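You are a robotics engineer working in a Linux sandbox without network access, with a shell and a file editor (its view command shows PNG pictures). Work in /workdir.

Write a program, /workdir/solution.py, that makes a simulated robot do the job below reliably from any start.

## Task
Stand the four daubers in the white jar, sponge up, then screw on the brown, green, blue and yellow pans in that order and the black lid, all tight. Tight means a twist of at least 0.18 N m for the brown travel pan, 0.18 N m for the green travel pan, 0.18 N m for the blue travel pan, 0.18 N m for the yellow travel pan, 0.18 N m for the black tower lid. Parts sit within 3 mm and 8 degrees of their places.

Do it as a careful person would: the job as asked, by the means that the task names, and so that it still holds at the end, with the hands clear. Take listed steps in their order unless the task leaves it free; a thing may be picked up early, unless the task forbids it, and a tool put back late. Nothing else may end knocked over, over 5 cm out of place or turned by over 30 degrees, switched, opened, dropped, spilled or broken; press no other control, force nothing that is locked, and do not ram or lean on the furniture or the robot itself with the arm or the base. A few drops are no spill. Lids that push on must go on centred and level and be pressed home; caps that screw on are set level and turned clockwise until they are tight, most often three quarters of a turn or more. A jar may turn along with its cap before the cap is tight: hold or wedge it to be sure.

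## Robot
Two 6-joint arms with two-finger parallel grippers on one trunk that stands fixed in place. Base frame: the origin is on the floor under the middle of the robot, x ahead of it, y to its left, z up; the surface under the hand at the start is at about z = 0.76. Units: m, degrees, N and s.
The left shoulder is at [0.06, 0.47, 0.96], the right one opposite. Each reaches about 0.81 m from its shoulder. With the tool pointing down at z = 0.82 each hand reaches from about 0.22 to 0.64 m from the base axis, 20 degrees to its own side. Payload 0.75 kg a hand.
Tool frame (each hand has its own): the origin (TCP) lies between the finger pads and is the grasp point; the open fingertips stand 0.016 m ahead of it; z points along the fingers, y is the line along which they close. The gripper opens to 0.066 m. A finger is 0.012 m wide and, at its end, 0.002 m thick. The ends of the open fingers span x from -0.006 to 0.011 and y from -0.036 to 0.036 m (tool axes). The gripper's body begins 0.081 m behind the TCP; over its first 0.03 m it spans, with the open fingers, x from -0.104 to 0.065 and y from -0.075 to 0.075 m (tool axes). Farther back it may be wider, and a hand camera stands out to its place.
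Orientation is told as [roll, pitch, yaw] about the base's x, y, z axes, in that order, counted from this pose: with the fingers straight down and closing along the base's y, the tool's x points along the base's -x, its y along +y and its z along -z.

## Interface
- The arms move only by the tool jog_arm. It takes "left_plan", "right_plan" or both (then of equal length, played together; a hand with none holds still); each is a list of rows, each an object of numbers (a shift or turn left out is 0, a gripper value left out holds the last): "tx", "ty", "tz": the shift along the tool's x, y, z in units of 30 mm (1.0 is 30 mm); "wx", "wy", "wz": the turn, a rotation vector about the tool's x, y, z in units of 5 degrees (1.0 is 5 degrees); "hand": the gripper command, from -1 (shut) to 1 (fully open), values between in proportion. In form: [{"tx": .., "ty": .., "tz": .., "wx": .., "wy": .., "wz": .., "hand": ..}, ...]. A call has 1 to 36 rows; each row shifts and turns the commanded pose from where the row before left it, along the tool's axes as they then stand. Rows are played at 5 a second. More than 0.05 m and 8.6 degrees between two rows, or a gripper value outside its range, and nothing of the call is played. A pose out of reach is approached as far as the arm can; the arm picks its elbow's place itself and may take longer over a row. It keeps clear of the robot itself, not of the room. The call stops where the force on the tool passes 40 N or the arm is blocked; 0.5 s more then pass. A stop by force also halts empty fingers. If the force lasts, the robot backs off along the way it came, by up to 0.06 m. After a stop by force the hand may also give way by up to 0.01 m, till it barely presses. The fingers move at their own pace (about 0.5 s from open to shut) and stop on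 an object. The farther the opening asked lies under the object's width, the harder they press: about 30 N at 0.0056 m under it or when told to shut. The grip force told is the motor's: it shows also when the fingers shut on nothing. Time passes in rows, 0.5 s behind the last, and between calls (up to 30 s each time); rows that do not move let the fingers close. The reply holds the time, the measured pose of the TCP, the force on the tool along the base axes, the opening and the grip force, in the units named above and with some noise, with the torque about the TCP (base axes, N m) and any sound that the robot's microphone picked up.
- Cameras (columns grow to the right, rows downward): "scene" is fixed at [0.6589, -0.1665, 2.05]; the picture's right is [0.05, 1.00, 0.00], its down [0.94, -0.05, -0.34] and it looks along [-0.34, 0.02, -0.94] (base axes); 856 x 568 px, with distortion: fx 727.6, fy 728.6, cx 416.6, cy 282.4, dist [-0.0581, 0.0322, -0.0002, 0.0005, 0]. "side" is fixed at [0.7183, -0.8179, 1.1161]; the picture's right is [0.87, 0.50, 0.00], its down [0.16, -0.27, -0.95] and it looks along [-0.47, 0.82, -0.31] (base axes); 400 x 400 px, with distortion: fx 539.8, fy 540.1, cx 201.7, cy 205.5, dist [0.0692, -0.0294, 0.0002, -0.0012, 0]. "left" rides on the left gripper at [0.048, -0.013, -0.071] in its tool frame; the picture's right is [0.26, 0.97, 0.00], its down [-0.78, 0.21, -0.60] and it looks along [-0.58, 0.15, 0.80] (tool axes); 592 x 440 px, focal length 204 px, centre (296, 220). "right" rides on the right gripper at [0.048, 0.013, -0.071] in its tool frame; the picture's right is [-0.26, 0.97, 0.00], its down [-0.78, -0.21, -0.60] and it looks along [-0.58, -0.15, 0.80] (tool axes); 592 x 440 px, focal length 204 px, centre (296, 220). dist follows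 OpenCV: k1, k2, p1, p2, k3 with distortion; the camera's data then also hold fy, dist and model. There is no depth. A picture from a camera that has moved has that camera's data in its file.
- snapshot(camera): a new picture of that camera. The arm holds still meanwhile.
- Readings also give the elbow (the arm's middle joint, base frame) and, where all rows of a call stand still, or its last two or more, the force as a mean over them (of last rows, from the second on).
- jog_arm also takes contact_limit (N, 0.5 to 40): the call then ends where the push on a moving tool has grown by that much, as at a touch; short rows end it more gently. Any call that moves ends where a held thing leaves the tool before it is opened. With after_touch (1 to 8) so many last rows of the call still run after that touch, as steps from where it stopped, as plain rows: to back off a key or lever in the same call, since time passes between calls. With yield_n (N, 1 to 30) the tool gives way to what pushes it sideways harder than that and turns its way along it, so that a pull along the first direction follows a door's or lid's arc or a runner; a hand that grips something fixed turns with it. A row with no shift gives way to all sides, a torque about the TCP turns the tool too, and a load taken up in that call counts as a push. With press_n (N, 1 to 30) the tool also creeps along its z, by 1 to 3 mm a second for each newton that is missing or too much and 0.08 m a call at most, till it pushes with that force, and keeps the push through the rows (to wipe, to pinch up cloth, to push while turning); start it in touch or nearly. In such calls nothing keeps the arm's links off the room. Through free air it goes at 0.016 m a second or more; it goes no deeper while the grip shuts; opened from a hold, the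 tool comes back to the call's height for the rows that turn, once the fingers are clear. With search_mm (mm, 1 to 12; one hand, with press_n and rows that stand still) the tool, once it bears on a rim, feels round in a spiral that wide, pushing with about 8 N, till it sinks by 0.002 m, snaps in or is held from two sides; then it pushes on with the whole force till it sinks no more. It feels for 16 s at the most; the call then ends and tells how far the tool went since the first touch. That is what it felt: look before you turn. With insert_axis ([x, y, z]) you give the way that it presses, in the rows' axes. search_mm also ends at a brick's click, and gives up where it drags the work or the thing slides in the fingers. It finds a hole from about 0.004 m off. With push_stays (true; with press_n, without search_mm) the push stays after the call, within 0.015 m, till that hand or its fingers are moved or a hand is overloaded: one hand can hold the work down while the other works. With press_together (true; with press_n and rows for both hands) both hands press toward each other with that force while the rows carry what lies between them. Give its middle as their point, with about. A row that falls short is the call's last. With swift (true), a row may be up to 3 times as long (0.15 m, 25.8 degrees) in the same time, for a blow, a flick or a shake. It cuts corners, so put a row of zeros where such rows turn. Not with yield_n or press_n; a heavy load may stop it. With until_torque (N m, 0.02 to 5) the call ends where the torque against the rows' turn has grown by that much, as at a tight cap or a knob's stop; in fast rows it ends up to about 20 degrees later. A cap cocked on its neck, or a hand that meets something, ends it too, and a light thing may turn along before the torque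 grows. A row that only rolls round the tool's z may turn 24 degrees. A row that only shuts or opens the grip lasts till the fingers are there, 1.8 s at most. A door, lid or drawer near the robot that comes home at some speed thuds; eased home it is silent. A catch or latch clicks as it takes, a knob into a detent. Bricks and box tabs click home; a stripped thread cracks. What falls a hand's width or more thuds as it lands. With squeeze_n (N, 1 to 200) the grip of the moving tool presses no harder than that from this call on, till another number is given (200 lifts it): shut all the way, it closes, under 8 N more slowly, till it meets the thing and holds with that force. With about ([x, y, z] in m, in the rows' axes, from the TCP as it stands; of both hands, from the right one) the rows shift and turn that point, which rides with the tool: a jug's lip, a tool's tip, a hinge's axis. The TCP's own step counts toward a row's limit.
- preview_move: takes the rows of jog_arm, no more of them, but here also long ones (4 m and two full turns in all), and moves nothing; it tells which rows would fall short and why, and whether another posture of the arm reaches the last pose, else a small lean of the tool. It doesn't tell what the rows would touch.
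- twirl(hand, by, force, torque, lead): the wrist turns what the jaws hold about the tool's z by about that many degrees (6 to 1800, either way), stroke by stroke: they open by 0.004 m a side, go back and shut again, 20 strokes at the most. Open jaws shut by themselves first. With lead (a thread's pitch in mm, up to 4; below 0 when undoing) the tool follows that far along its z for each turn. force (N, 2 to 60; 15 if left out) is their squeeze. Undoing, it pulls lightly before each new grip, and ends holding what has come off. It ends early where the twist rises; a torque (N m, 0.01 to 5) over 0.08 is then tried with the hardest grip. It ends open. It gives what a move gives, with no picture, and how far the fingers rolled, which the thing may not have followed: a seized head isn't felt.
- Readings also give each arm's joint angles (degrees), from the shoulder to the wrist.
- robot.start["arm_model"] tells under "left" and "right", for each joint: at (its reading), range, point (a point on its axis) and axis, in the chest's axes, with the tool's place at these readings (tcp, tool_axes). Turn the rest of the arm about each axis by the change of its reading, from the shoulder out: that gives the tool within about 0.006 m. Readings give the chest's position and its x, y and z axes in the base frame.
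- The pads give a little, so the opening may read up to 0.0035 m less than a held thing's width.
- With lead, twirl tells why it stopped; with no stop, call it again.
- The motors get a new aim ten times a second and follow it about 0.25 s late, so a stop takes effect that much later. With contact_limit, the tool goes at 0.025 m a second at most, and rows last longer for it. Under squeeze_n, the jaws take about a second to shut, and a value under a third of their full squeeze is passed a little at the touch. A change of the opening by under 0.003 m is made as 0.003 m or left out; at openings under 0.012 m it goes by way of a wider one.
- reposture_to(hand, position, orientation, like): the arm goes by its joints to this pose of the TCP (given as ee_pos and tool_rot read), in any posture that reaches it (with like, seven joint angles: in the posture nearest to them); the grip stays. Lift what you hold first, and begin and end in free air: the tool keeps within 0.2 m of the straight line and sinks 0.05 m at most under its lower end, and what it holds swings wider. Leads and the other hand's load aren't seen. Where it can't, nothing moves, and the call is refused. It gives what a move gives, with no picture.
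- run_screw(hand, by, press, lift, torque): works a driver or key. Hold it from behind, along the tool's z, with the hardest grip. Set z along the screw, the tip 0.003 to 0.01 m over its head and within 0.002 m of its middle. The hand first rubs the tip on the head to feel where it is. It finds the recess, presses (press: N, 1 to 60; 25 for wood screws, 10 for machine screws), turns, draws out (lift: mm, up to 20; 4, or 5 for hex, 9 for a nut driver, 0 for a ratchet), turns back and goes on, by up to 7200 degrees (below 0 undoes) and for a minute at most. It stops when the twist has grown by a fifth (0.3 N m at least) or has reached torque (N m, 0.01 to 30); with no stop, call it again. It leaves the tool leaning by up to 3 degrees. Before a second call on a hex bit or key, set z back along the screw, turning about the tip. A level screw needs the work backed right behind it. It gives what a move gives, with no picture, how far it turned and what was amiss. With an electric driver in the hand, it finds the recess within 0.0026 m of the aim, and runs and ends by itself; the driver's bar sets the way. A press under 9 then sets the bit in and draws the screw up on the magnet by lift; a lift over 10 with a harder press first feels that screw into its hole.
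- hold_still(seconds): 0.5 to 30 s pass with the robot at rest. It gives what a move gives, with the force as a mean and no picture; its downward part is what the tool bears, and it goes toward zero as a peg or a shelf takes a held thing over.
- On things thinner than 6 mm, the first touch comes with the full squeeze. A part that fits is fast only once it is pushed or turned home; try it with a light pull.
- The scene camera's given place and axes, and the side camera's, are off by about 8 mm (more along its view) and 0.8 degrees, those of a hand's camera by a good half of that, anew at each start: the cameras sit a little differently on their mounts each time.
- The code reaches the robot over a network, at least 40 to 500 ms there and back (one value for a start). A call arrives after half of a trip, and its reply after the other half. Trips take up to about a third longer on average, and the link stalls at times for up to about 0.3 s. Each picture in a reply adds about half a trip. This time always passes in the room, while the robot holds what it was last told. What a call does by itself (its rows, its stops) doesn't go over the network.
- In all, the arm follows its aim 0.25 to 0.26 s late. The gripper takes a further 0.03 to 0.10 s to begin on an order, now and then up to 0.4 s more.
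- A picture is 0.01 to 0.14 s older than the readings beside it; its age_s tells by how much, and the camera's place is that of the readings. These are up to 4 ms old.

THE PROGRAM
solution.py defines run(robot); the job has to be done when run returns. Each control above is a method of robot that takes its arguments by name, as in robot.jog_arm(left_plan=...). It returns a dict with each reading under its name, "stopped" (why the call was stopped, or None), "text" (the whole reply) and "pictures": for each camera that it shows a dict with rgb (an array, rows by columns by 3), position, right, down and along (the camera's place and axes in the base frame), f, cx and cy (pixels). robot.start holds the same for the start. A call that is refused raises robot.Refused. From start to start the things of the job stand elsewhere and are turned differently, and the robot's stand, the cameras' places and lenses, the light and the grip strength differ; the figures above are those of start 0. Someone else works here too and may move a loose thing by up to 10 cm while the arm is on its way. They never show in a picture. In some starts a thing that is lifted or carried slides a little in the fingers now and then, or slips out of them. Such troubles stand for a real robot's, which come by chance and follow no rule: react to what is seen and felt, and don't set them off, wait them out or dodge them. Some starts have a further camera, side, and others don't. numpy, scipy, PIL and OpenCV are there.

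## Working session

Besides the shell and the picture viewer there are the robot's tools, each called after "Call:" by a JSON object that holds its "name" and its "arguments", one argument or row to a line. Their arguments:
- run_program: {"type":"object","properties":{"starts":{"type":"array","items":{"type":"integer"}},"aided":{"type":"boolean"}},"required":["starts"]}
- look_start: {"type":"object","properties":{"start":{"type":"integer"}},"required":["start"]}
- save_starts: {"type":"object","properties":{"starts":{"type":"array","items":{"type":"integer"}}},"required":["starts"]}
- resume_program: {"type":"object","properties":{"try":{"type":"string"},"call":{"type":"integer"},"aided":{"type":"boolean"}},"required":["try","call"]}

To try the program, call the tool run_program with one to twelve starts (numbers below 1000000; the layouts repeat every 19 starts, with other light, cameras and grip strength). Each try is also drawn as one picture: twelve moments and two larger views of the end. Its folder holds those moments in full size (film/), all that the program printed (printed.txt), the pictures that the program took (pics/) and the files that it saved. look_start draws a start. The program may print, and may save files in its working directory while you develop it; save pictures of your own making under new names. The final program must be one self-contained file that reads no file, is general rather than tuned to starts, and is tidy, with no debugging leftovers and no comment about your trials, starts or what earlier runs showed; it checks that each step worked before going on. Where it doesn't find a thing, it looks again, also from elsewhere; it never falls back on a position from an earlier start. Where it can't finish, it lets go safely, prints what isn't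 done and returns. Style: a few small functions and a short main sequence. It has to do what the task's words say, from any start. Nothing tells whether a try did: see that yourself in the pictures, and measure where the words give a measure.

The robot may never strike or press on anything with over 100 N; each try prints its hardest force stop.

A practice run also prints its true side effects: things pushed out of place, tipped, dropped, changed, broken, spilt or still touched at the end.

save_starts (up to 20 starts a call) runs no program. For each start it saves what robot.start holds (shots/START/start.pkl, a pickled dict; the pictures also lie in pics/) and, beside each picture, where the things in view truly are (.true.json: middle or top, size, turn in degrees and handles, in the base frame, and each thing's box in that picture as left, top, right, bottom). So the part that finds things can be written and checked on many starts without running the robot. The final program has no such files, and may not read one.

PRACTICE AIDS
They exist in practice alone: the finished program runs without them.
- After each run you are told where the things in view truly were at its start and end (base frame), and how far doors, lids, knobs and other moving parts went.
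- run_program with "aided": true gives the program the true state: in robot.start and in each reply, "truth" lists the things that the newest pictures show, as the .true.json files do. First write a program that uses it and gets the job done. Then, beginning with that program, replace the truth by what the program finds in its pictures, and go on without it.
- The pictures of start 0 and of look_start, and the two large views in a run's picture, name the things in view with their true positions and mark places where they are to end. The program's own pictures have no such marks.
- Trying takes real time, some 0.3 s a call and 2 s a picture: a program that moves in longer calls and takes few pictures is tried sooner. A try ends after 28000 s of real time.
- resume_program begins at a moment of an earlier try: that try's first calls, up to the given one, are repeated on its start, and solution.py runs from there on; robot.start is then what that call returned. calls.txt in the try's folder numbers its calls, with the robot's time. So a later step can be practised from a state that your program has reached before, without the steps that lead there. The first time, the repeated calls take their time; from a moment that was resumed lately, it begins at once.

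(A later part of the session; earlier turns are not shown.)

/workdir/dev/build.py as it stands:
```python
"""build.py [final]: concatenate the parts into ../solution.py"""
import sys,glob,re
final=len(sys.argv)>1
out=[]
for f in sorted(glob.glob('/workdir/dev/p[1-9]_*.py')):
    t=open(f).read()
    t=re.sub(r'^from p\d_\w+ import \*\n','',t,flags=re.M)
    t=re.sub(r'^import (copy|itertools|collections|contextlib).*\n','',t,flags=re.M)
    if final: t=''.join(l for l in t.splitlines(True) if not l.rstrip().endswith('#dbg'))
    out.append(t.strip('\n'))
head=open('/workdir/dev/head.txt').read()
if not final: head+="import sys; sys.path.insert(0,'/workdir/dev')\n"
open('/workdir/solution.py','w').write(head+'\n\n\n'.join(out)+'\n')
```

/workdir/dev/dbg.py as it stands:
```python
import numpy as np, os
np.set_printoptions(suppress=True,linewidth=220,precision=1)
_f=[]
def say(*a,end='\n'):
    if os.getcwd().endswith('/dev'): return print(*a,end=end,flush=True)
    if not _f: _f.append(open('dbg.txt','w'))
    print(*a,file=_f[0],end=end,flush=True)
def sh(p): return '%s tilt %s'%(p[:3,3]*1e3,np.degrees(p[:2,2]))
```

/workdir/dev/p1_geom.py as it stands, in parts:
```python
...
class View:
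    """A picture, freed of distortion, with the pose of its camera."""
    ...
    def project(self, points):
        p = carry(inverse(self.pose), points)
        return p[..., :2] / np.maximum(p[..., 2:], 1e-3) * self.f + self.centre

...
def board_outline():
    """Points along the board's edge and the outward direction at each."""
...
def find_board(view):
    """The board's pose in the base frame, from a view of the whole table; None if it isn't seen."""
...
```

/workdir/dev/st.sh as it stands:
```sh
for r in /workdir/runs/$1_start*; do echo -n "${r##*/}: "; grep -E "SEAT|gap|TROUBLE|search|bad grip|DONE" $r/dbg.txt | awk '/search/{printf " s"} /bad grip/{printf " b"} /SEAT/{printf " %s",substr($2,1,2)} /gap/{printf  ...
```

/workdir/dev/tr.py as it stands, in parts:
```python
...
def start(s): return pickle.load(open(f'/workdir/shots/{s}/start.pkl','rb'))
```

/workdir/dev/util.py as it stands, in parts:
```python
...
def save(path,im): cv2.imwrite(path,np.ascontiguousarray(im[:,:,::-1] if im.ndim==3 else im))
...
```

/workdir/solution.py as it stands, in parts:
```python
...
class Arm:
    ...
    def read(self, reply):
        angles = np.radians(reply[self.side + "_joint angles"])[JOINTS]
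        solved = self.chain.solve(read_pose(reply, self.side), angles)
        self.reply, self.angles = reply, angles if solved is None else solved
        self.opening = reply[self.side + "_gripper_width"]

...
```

Call:
{"name": "run_program", "arguments": {
  "starts": [53,24,54,55,56,58],
  "aided": true
}}

```text
start 53: the program ran to its end; ended at 1210 s after 658 calls; force stops 0; side effects: none; picture: runs/043_start53/film.png
truly, at the start (base frame, m): white dauber jar middle [0.432, -0.101, 0.783], turned -22.0 degrees; dauber middle [0.326, -0.273, 0.78], turned 62.0 degrees; dauber middle [0.248, 0.046, 0.78], turned 150.0 degrees; dauber middle [0.301, 0.008, 0.78], turned 15.0 degrees; dauber middle [0.373, -0.098, 0.78], turned 176.0 degrees; brown travel pan middle [0.415, -0.253, 0.775], turned -166.0 degrees; green travel pan middle [0.37, -0.001, 0.775], turned -138.0 degrees; blue travel pan middle [0.267, -0.264, 0.775], turned -93.0 degrees; yellow travel pan middle [0.457, 0.121, 0.775], turned 59.0 degrees; black tower lid middle [0.414, -0.35, 0.773], turned -69.0 degrees; grey project board middle [0.357, -0.089, 0.763], turned -88.0 degrees; fine red paintbrush middle [0.574, -0.091, 0.768], turned -33.0 degrees; empty cellophane sleeve middle [0.642, 0.249, 0.76], its own corners [[0.569, 0.274, 0.76], [0.589, 0.192, 0.761], [0.715, 0.223, 0.762], [0.695, 0.306, 0.762]], 100% lying open; landscape card middle [0.698, -0.138, 0.767], turned -136.0 degrees; glass craft mat middle [0.69, -0.083, 0.762], turned -90.0 degrees; blue card offcut middle [0.565, 0.42, 0.76], turned 14.0 degrees
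truly, at the end (base frame, m): white dauber jar middle [0.314, -0.146, 0.783], turned -85.0 degrees; dauber middle [0.325, -0.136, 0.784], turned 30.0 degrees; dauber middle [0.303, -0.137, 0.784], turned 89.0 degrees; dauber middle [0.305, -0.156, 0.784], turned -76.0 degrees; dauber middle [0.324, -0.157, 0.784], turned 104.0 degrees; brown travel pan middle [0.314, -0.146, 0.805], turned 32.0 degrees; green travel pan middle [0.314, -0.146, 0.819], turned -167.0 degrees; blue travel pan middle [0.314, -0.146, 0.833], turned 135.0 degrees; yellow travel pan middle [0.314, -0.146, 0.847], turned -68.0 degrees; black tower lid middle [0.314, -0.146, 0.858], turned 127.0 degrees; blue card offcut middle [0.565, 0.42, 0.76], turned 14.0 degrees
The daubers are in the jar, and the pans and the lid are on and tight.

start 24: the program ran to its end; ended at 1526 s after 739 calls; force stops 0; side effects: none; picture: runs/043_start24/film.png
truly, at the start (base frame, m): white dauber jar middle [0.314, -0.07, 0.783], turned 158.0 degrees; dauber middle [0.338, -0.216, 0.78], turned 93.0 degrees; dauber middle [0.421, 0.176, 0.78], turned 102.0 degrees; dauber middle [0.277, -0.269, 0.78], turned 160.0 degrees; dauber middle [0.51, -0.248, 0.767], turned 90.0 degrees; brown travel pan middle [0.471, -0.316, 0.775], turned -121.0 degrees; green travel pan middle [0.437, -0.043, 0.775], turned -31.0 degrees; blue travel pan middle [0.423, -0.182, 0.775], turned -112.0 degrees; yellow travel pan middle [0.301, 0.112, 0.775], turned -48.0 degrees; black tower lid middle [0.335, -0.311, 0.773], turned 113.0 degrees; grey project board middle [0.386, -0.065, 0.763], turned -92.0 degrees; fine red paintbrush middle [0.624, -0.091, 0.768], turned -33.0 degrees
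truly, at the end (base frame, m): white dauber jar middle [0.315, -0.063, 0.783], turned 115.0 degrees; dauber middle [0.327, -0.07, 0.784], turned 73.0 degrees; dauber middle [0.302, -0.056, 0.784], turned 177.0 degrees; dauber middle [0.317, -0.049, 0.784], turned 122.0 degrees; dauber middle [0.31, -0.075, 0.784], turned 42.0 degrees; brown travel pan middle [0.315, -0.063, 0.805], turned 42.0 degrees; green travel pan middle [0.315, -0.063, 0.819], turned -113.0 degrees; blue travel pan middle [0.315, -0.063, 0.833], turned 101.0 degrees; yellow travel pan middle [0.315, -0.063, 0.847], turned -106.0 degrees; black tower lid middle [0.315, -0.063, 0.858], turned -22.0 degrees
Trouble: the brown is held askew
Trouble: the green has slipped in the fingers
The daubers are in the jar, and the pans and the lid are on and tight.

start 54: the program ran to its end; ended at 1300 s after 709 calls; force stops 0; side effects: none; picture: runs/043_start54/film.png
truly, at the start (base frame, m): white dauber jar middle [0.406, 0.104, 0.783], turned 80.0 degrees; dauber middle [0.376, -0.108, 0.78], turned 97.0 degrees; dauber middle [0.399, -0.194, 0.78], turned 124.0 degrees; dauber middle [0.469, -0.091, 0.78], turned 166.0 degrees; dauber middle [0.323, 0.166, 0.78], turned -112.0 degrees; brown travel pan middle [0.488, -0.205, 0.775], turned 19.0 degrees; green travel pan middle [0.333, 0.09, 0.775], turned 2.0 degrees; blue travel pan middle [0.305, -0.236, 0.775], turned -107.0 degrees; yellow travel pan middle [0.497, 0.164, 0.775], turned -121.0 degrees; black tower lid middle [0.343, -0.05, 0.773], turned -104.0 degrees; grey project board middle [0.388, -0.036, 0.763], turned -88.0 degrees; fine red paintbrush middle [0.624, 0.009, 0.768], turned -33.0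 degrees; blue card offcut middle [0.615, 0.52, 0.76], turned 14.0 degrees; empty cellophane sleeve middle [0.692, 0.349, 0.76], its own corners [[0.619, 0.374, 0.76], [0.639, 0.292, 0.761], [0.765, 0.323, 0.762], [0.745, 0.406, 0.762]], 100% lying open
truly, at the end (base frame, m): white dauber jar middle [0.315, -0.114, 0.783], turned -56.0 degrees; dauber middle [0.33, -0.117, 0.784], turned 54.0 degrees; dauber middle [0.316, -0.1, 0.784], turned 77.0 degrees; dauber middle [0.314, -0.127, 0.784], turned 32.0 degrees; dauber middle [0.301, -0.112, 0.784], turned -69.0 degrees; brown travel pan middle [0.315, -0.114, 0.805], turned 177.0 degrees; green travel pan middle [0.315, -0.114, 0.819], turned -176.0 degrees; blue travel pan middle [0.315, -0.114, 0.833], turned 103.0 degrees; yellow travel pan middle [0.315, -0.114, 0.847], turned 55.0 degrees; black tower lid middle [0.315, -0.114, 0.858], turned -83.0 degrees
The daubers are in the jar, and the pans and the lid are on and tight.

start 55: the program ran to its end; ended at 1423 s after 740 calls; force stops 0; side effects: none; picture: runs/043_start55/film.png
truly, at the start (base frame, m): white dauber jar middle [0.415, -0.037, 0.783], turned 85.0 degrees; dauber middle [0.249, -0.109, 0.78], turned -96.0 degrees; dauber middle [0.267, -0.065, 0.78], turned 131.0 degrees; dauber middle [0.258, 0.194, 0.78], turned -60.0 degrees; dauber middle [0.261, -0.025, 0.78], turned -120.0 degrees; brown travel pan middle [0.438, -0.14, 0.775], turned 70.0 degrees; green travel pan middle [0.315, 0.181, 0.775], turned -22.0 degrees; blue travel pan middle [0.239, -0.19, 0.775], turned -69.0 degrees; yellow travel pan middle [0.432, 0.141, 0.775], turned -150.0 degrees; black tower lid middle [0.284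, -0.285, 0.771], turned -81.0 degrees; grey project board middle [0.341, -0.019, 0.763], turned -94.0 degrees; fine red paintbrush middle [0.574, -0.041, 0.768], turned -33.0 degrees; empty cellophane sleeve middle [0.642, 0.299, 0.76], its own corners [[0.569, 0.324, 0.76], [0.589, 0.242, 0.761], [0.715, 0.274, 0.762], [0.695, 0.356, 0.762]], 100% lying open; blue card offcut middle [0.565, 0.47, 0.76], turned 14.0 degrees; glass craft mat middle [0.69, -0.033, 0.762], turned -90.0 degrees; landscape card middle [0.698, -0.088, 0.767], turned -136.0 degrees
truly, at the end (base frame, m): white dauber jar middle [0.354, -0.073, 0.783], turned 27.0 degrees; dauber middle [0.358, -0.06, 0.784], turned -107.0 degrees; dauber middle [0.368, -0.077, 0.784], turned 82.0 degrees; dauber middle [0.342, -0.068, 0.784], turned -18.0 degrees; dauber middle [0.349, -0.086, 0.784], turned -169.0 degrees; brown travel pan middle [0.354, -0.073, 0.805], turned -132.0 degrees; green travel pan middle [0.354, -0.073, 0.819], turned -77.0 degrees; blue travel pan middle [0.354, -0.073, 0.833], turned -165.0 degrees; yellow travel pan middle [0.354, -0.073, 0.847], turned 16.0 degrees; black tower lid middle [0.354, -0.073, 0.858], turned 120.0 degrees; blue card offcut middle [0.565, 0.47, 0.76], turned 14.0 degrees; navy card middle [0.59, -0.47, 0.76], turned -4.0 degrees
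Trouble: the dauber is not where it was
The daubers are in the jar, and the pans and the lid are on and tight.

start 56: the program ran to its end; ended at 1703 s after 836 calls; force stops 0; side effects: none; picture: runs/043_start56/film.png
truly, at the start (base frame, m): white dauber jar middle [0.376, 0.208, 0.783], turned 159.0 degrees; dauber middle [0.259, 0.142, 0.78], turned -104.0 degrees; dauber middle [0.244, -0.073, 0.78], turned -143.0 degrees; dauber middle [0.391, 0.144, 0.78], turned 2.0 degrees; dauber middle [0.257, -0.016, 0.78], turned -64.0 degrees; brown travel pan middle [0.461, -0.221, 0.773], turned -37.0 degrees; green travel pan middle [0.309, 0.13, 0.775], turned 3.0 degrees; blue travel pan middle [0.3, -0.143, 0.775], turned 91.0 degrees; yellow travel pan middle [0.449, 0.127, 0.774], turned -13.0 degrees; black tower lid middle [0.359, -0.053, 0.773], turned 135.0 degrees; grey project board middle [0.332, -0.027, 0.763], turned -89.0 degrees; fine red paintbrush middle [0.574, 0.059, 0.768], turned -33.0 degrees
truly, at the end (base frame, m): white dauber jar middle [0.278, -0.051, 0.783], turned 81.0 degrees; dauber middle [0.288, -0.04, 0.784], turned 102.0 degrees; dauber middle [0.285, -0.061, 0.784], turned 139.0 degrees; dauber middle [0.269, -0.038, 0.784], turned -151.0 degrees; dauber middle [0.267, -0.06, 0.784], turned 120.0 degrees; brown travel pan middle [0.278, -0.051, 0.805], turned -26.0 degrees; green travel pan middle [0.278, -0.051, 0.819], turned -86.0 degrees; blue travel pan middle [0.278, -0.051, 0.833], turned -91.0 degrees; yellow travel pan middle [0.278, -0.051, 0.847], turned 76.0 degrees; black tower lid middle [0.278, -0.051, 0.858], turned -91.0 degrees; blue card offcut middle [0.565, 0.57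, 0.76], turned 14.0 degrees
The daubers are in the jar, and the pans and the lid are on and tight.

start 58: the program ran to its end; ended at 1429 s after 712 calls; force stops 0; side effects: none; picture: runs/043_start58/film.png
truly, at the start (base frame, m): white dauber jar middle [0.393, -0.112, 0.783], turned 97.0 degrees; dauber middle [0.454, -0.057, 0.78], turned 176.0 degrees; dauber middle [0.425, -0.22, 0.78], turned 116.0 degrees; dauber middle [0.329, 0.005, 0.78], turned -98.0 degrees; dauber middle [0.524, -0.056, 0.774], turned -7.0 degrees; brown travel pan middle [0.302, -0.242, 0.775], turned -2.0 degrees; green travel pan middle [0.355, 0.13, 0.775], turned -60.0 degrees; blue travel pan middle [0.485, -0.146, 0.775], turned 173.0 degrees; yellow travel pan middle [0.469, 0.013, 0.775], turned 14.0 degrees; black tower lid middle [0.421, -0.302, 0.773], turned 116.0 degrees; grey project board middle [0.386, -0.09, 0.763], turned -91.0 degrees; navy card middle [0.64, -0.47, 0.76], turned -4.0 degrees; red rubber stamp strip middle [0.727, -0.294, 0.762], turned -99.0 degrees; cloud stencil pack middle [0.722, -0.274, 0.764], turned -81.0 degrees; fine red paintbrush middle [0.624, -0.041, 0.768], turned -33.0 degrees
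truly, at the end (base frame, m): white dauber jar middle [0.387, -0.112, 0.783], turned 94.0 degrees; dauber middle [0.376, -0.105, 0.784], turned 158.0 degrees; dauber middle [0.398, -0.102, 0.784], turned 120.0 degrees; dauber middle [0.4, -0.121, 0.784], turned -157.0 degrees; dauber middle [0.377, -0.122, 0.784], turned 33.0 degrees; brown travel pan middle [0.387, -0.112, 0.805], turned -111.0 degrees; green travel pan middle [0.387, -0.112, 0.819], turned -83.0 degrees; blue travel pan middle [0.387, -0.112, 0.833], turned 36.0 degrees; yellow travel pan middle [0.387, -0.112, 0.847], turned -60.0 degrees; black tower lid middle [0.387, -0.112, 0.858], turned 15.0 degrees; blue card offcut middle [0.615, 0.47, 0.76], turned 14.0 degrees
Trouble: stopped in row 5 (left hand): the held thing left the tool; the commanded pose is now the measured one
The daubers are in the jar, and the pans and the lid are on and tight.
```

```bash
cd /workdir/dev; sh st.sh 043; grep -n -B6 -A3 TROUBLE ../runs/043_start24/dbg.txt | cut -c1-220; grep -n -B5 -A3 TROUBLE ../runs/043_start55/dbg.txt | cut -c1-220; grep -n -B5 -A4 TROUBLE ../runs/043_start58/dbg.txt | cut -c1-220
```

```text
043_start24:  T s br:1.1:-0.2 T gr:0.9:-0.2 bl:2.0:0.1 ye:1.8:0.5 li:2.4:0.7 done
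043_start53:  s br:1.4:0.5 gr:2.1:1.1 bl:2.1:0.5 ye:2.4:0.8 li:2.8:0.5 done
043_start54:  br:1.9:0.6 gr:2.2:0.7 bl:2.7:0.9 ye:2.5:0.6 li:2.6:0.4 done
043_start55:  T br:1.8:0.4 gr:2.0:0.3 bl:2.1:0.6 ye:2.5:0.6 li:2.6:0.2 done
043_start56:  s br:4.0 s br:4.6 br:1.9:1.9 gr:2.1:0.8 bl:2.0:0.3 ye:4.9 ye:2.0:0.9 li:2.7:0.5 done
043_start58:  br:1.2:-0.3 gr:1.2:0.4 bl:1.7:0.3 T ye:1.8:0.2 li:2.5:0.6 done
71-survey jar[-70  -5] bro[  95 -248] gre[51 25] blu[  42 -116] yel[-91 174] lid[ -43 -247]t12
72-== step 4 0 call 239 pic 38
73-   seen brown [  95.  -248.2   -0. ] tilt [ 0.  -0.1] moved [-0.1  0.2 -0. ]
74-   grip 0.0536 32.9 [ 0.3 -0.   1. ]
75-   load 40 [ 1.6  1.3 23.4] tilt [ 7.9 -9.2] was [ 3.3 -0.  22.5] tilt [-0.1  0.2] q 0.95
76-   seen jar [-69.6  -5.3   0. ] tilt [ 0. -0.] moved [ 0.8 -0.5  0. ]
77:TROUBLE the brown is held askew at call 254 pic 40
78-   load 41 [ 1.5  1.2 24. ] tilt [ 7.7 -8.9] was [ 1.6  1.3 23.4] tilt [ 7.9 -9.2] q 1.00
79-survey jar[-70  -5] bro[ -59 -102] gre[51 25] blu[  42 -116] yel[-91 174] lid[ -43 -248]
80-== step 4 0 call 267 pic 42
--
105-survey bro[-71  -5] gre[50 25] blu[  42 -116] yel[-91 174] lid[ -43 -246]t12
106-== step 4 1 call 357 pic 55
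107-   crept [-0.1 -0.1 -1.2]
108-   seen green [51.1 23.6  0. ] tilt [ 0. -0.] moved [ 0.6 -1.   0. ]
109-   grip 0.0519 33.0 [0.3 0.6 1.6]
110-   load 57 [ 3.1 -0.  27.1] tilt [0.4 0. ] was [ 3.3  0.  23.1] tilt [-0.1 -0.1] q 0.98
111:TROUBLE the green has slipped in the fingers at call 371 pic 57
112-   load 58 [ 3.  -0.1 27.5] tilt [0.4 0.1] was [ 3.1 -0.  27.1] tilt [0.4 0. ] q 1.00
113-survey bro[-71  -5] gre[-30  92] blu[  42 -116] yel[-91 174] lid[ -43 -246]t12
114-== step 4 1 call 388 pic 59
23-   seen jar [ 15.5 -57.9   0. ] tilt [ 0.  -0.2] moved [ 0.9  0.8 -0. ]
24-   slots 89.0 0.35 [24, 21, 20, 97]
25-survey jar[ 16 -58] bro[ 104 -115] gre[-38 198] blu[ -91 -177] yel[ 81 165] lid[ -41 -269]t8 dau[-95 207] dau[-86 -97] dau[-80 -12]
26-== step 1 0 call 88 pic 17
27-   still dauber q 0.32 colour 0.00 [-3.3  1.6  0. ]
28:TROUBLE the dauber is not where it was at call 92 pic 18
29-survey jar[ 16 -58] bro[ 104 -115] gre[-38 198] blu[ -91 -177] yel[ 81 165] lid[ -41 -269]t8 dau[-86 -97] dau[-95 207] dau[-51 -98]
30-== step 1 0 call 98 pic 19
31-   seen dauber [-51.4 -98.   -0. ] tilt [ 0. -0.] moved [-0.4  0.4 -0. ]
143-survey blu[  5 -21] yel[ 82 104] lid[  38 -211]
144-== step 4 3 call 512 pic 77
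145-move yellow left Grip(along=0.0095, opening=0.066, lean=24) 300 to [-60.  30.   0.]
146-   seen yellow [ 82.  103.9   0. ] tilt [ 0.2 -0.2] moved [0.1 0.1 0. ]
147-   grip 0.0526 33.4 [ 1.2 -1.   0.7]
148:TROUBLE stopped in row 5 (left hand): the held thing left the tool; the commanded pose is now the measured one at call 525 pic 78
149-survey blu[  5 -21] yel[ 77 104] lid[  38 -211]
150-== step 4 3 call 529 pic 79
151-move yellow left Grip(along=0.0095, opening=0.066, lean=24) 300 to [-60.  30.   0.]
152-   seen yellow [ 77.4 104.2   0. ] tilt [ 0.1 -0.1] moved [0.  0.1 0. ]
```

View /workdir/runs/043_start56/film.png

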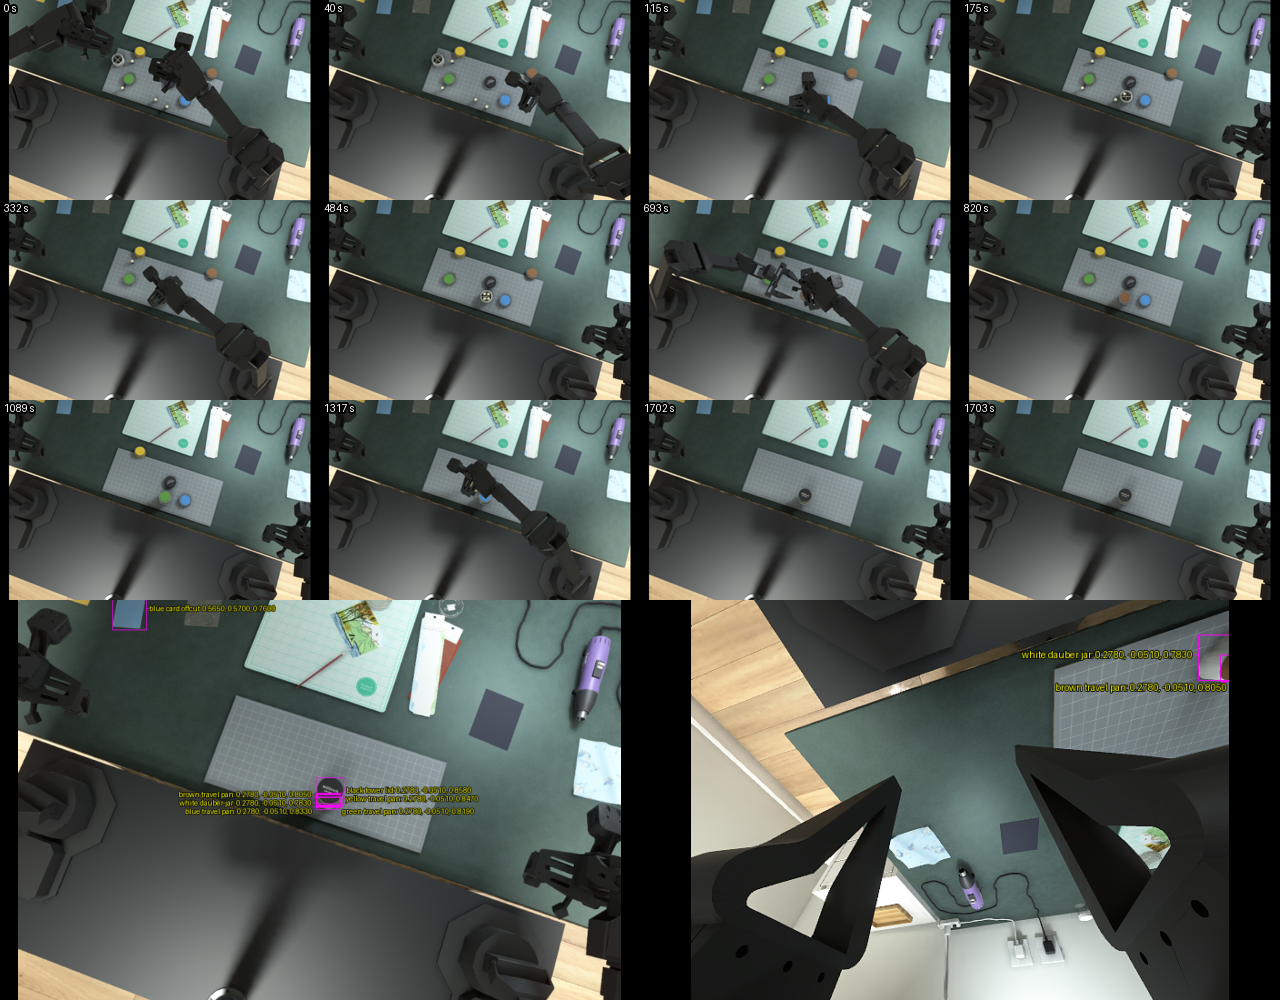

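```bash
cd /workdir/dev; cat > t55.py <<'E'
import sys; sys.argv=sys.argv[:1]
from show import *; import pickle
st=pickle.load(open('/workdir/shots/105/start.pkl','rb')); v=View(st['pictures']['scene']); print(find_board(v), v.margin)
im=np.clip(v.rgb,0,255).astype('u1').copy()
for p in v.project(board_outline()[0]): cv2.circle(im,tuple(np.round(p).astype(int)),1,(255,0,0),-1)
save('/tmp/a.png',im)
E
python t55.py
```

```text
[[ 1.   0.   0.   0.4]
 [ 0.   1.   0.  -0. ]
 [ 0.   0.   1.   0.8]
 [ 0.   0.   0.   1. ]] 0.26037794
```

View /tmp/a.png

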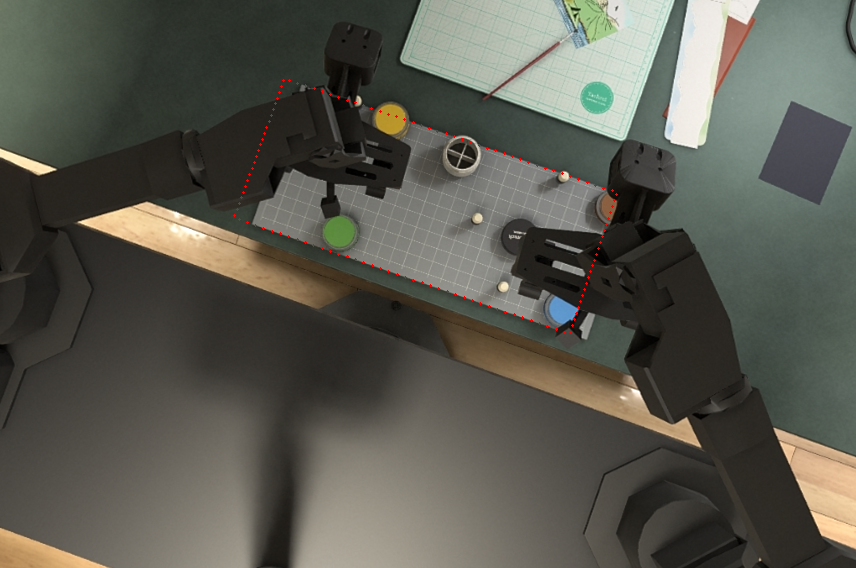

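```bash
cd /workdir/dev; python build.py final; cd ..; wc -l solution.py; grep -nE "dbg|say\(|truth|open\(|import |sys\.|\.pics|\.note|hook" solution.py; awk 'length>120{print FILENAME":"FNR": "length}' solution.py; python - <<'E'
import ast,re,collections
src=open('/workdir/solution.py').read(); t=ast.parse(src)
names=collections.Counter(re.findall(r'[A-Za-z_]\w*',src))
for n in ast.walk(t):
    if isinstance(n,(ast.FunctionDef,ast.ClassDef)) and names[n.name]<2: print('unused def',n.name)
for n in t.body:
    if isinstance(n,ast.Assign):
        for x in ast.walk(n.targets[0]):
            if isinstance(x,ast.Name) and names[x.id]<2: print('unused const',x.id)
for f in ast.walk(t):
    if isinstance(f,ast.FunctionDef):
        st={x.id for x in ast.walk(f) if isinstance(x,ast.Name) and isinstance(x.ctx,ast.Store)}|{a.arg for a in f.args.args}
        ld={x.id for x in ast.walk(f) if isinstance(x,ast.Name) and isinstance(x.ctx,ast.Load)}
        u=st-ld-{'_','self'}
        if u: print('unused local',f.name,u)
        if f.end_lineno-f.lineno>27: print('long',f.name,f.end_lineno-f.lineno+1)
import builtins
top={n.name for n in t.body if isinstance(n,(ast.FunctionDef,ast.ClassDef))}
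allst={x.id for x in ast.walk(t) if isinstance(x,ast.Name) and isinstance(x.ctx,ast.Store)}|{a.arg for a in ast.walk(t) if isinstance(a,ast.arg)}|{n.name for n in ast.walk(t) if isinstance(n,(ast.FunctionDef,ast.ClassDef,ast.ExceptHandler))}|{a.asname or a.name for n in ast.walk(t) if isinstance(n,(ast.Import,ast.ImportFrom)) for a in n.names}
print('undefined',{x.id for x in ast.walk(t) if isinstance(x,ast.Name)}-allst-set(dir(builtins)))
E
grep -n "#" solution.py; head -22 solution.py; tail -45 solution.py
```

```text
1604 solution.py
6:import collections
7:import contextlib
8:import copy
9:import itertools
11:import cv2
12:import numpy as np
13:from scipy.optimize import least_squares
14:from scipy.spatial.transform import Rotation
solution.py:309: 121
solution.py:723: 121
solution.py:830: 121
solution.py:831: 126
solution.py:939: 126
solution.py:1340: 121
unused const GRID_LAST
long fit_mount 29
long stand_dauber 31
unused local tighten {'quality'}
long tighten 33
undefined set()
16:# ---------------------------------------------------------------- geometry
17:# All places are kept in the board's frame: origin in the middle of its top face, axes near the base's.
123:# ---------------------------------------------------------------- the board's grid tells where a camera is
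313:# ---------------------------------------------------------------- the arms
591:# ---------------------------------------------------------------- the parts
592:# Each is a turned shape with its foot at the origin: corners of its profile (radius and height in mm), and for
593:# each face between two corners how strongly it stands out from the board in the part's own tone.
608:# How far a fit may turn (about x, y, z) and shift a part from the pose that it starts with.
728:# ---------------------------------------------------------------- finding the parts
729:# Colours are told against the board's grey: log brightness, log red over green and log blue over green.
859:# ---------------------------------------------------------------- grips and ways that keep clear of things
863:# For each kind: the height on its axis at which it is gripped, and the opening with which the fingers come.
880:# The robot keeps this box round its hand off the platform that carries the arms.
986:# ---------------------------------------------------------------- getting ready, and looking over the table
1119:# ---------------------------------------------------------------- taking parts and putting them down
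1314:# ---------------------------------------------------------------- a place to build the tower
1369:# ---------------------------------------------------------------- the daubers
1425:# ---------------------------------------------------------------- the pans and the lid
1549:# ---------------------------------------------------------------- the job
"""Stand four daubers in a jar, then screw four pans and a lid onto it, all tight.

The right hand builds. The left hand holds the jar while a cap is tightened, and hands over what lies out of the
right one's reach. The grid on the board tells where each camera truly is.
"""
import collections
import contextlib
import copy
import itertools

import cv2
import numpy as np
from scipy.optimize import least_squares
from scipy.spatial.transform import Rotation

# ---------------------------------------------------------------- geometry
# All places are kept in the board's frame: origin in the middle of its top face, axes near the base's.

UP = np.array([0.0, 0.0, 1.0])
DOWNWARD = np.diag([-1.0, 1.0, -1.0])
BOARD_TOP, BOARD_THICK, BOARD_HALF = 0.766, 0.006, np.array([0.11, 0.26])
PITCH, GRID_FIRST, GRID_LAST = 0.02, np.array([-0.095, -0.25]), np.array([0.105, 0.25])


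def recover(job):
    """Put down what a hand still holds, on a free spot or else right below, and let go."""
    for arm in (job.left, job.right):
        with contextlib.suppress(Trouble):
            if arm.load and arm.opening > 0.004:
                put_aside(job, arm)
        with contextlib.suppress(Trouble):
            if arm.load and arm.opening > 0.004:
                lower(arm, raised(arm.pose, -carry(arm.pose, shell(arm.load))[:, 2].min()))
        with contextlib.suppress(Trouble):
            if arm.load or arm.opening < 0.06:
                let_go(arm)


def next_step(job):
    if not well_placed(job):
        move_part(job, job.tower, lambda spot: site_cost(job, spot, 0.08))
    elif job.daubers_in < 4:
        stand_dauber(job)
    else:
        tighten(job, retake_cap(job) if job.tower.kind == CAPS[job.caps_tight] else set_cap(job))


def run(robot):
    job, troubles = Job(robot), 0
    for _ in range(60):
        try:
            if job.scene_pose is None:
                get_ready(job)
            survey(job, closely=job.retries % 3 == 2)
            if job.caps_tight == len(CAPS):
                print("The daubers are in the jar, and the pans and the lid are on and tight.")
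                return
            next_step(job)
            job.retries = 0
        except Trouble as trouble:
            print("Trouble:", trouble)
            recover(job)
            troubles, job.retries = troubles + 1, job.retries + 1
            if troubles > 15:
                break
    print("Not done: %d daubers are not in the jar; not on and tight: %s."
          % (4 - job.daubers_in, ", ".join(CAPS[job.caps_tight:])))
```

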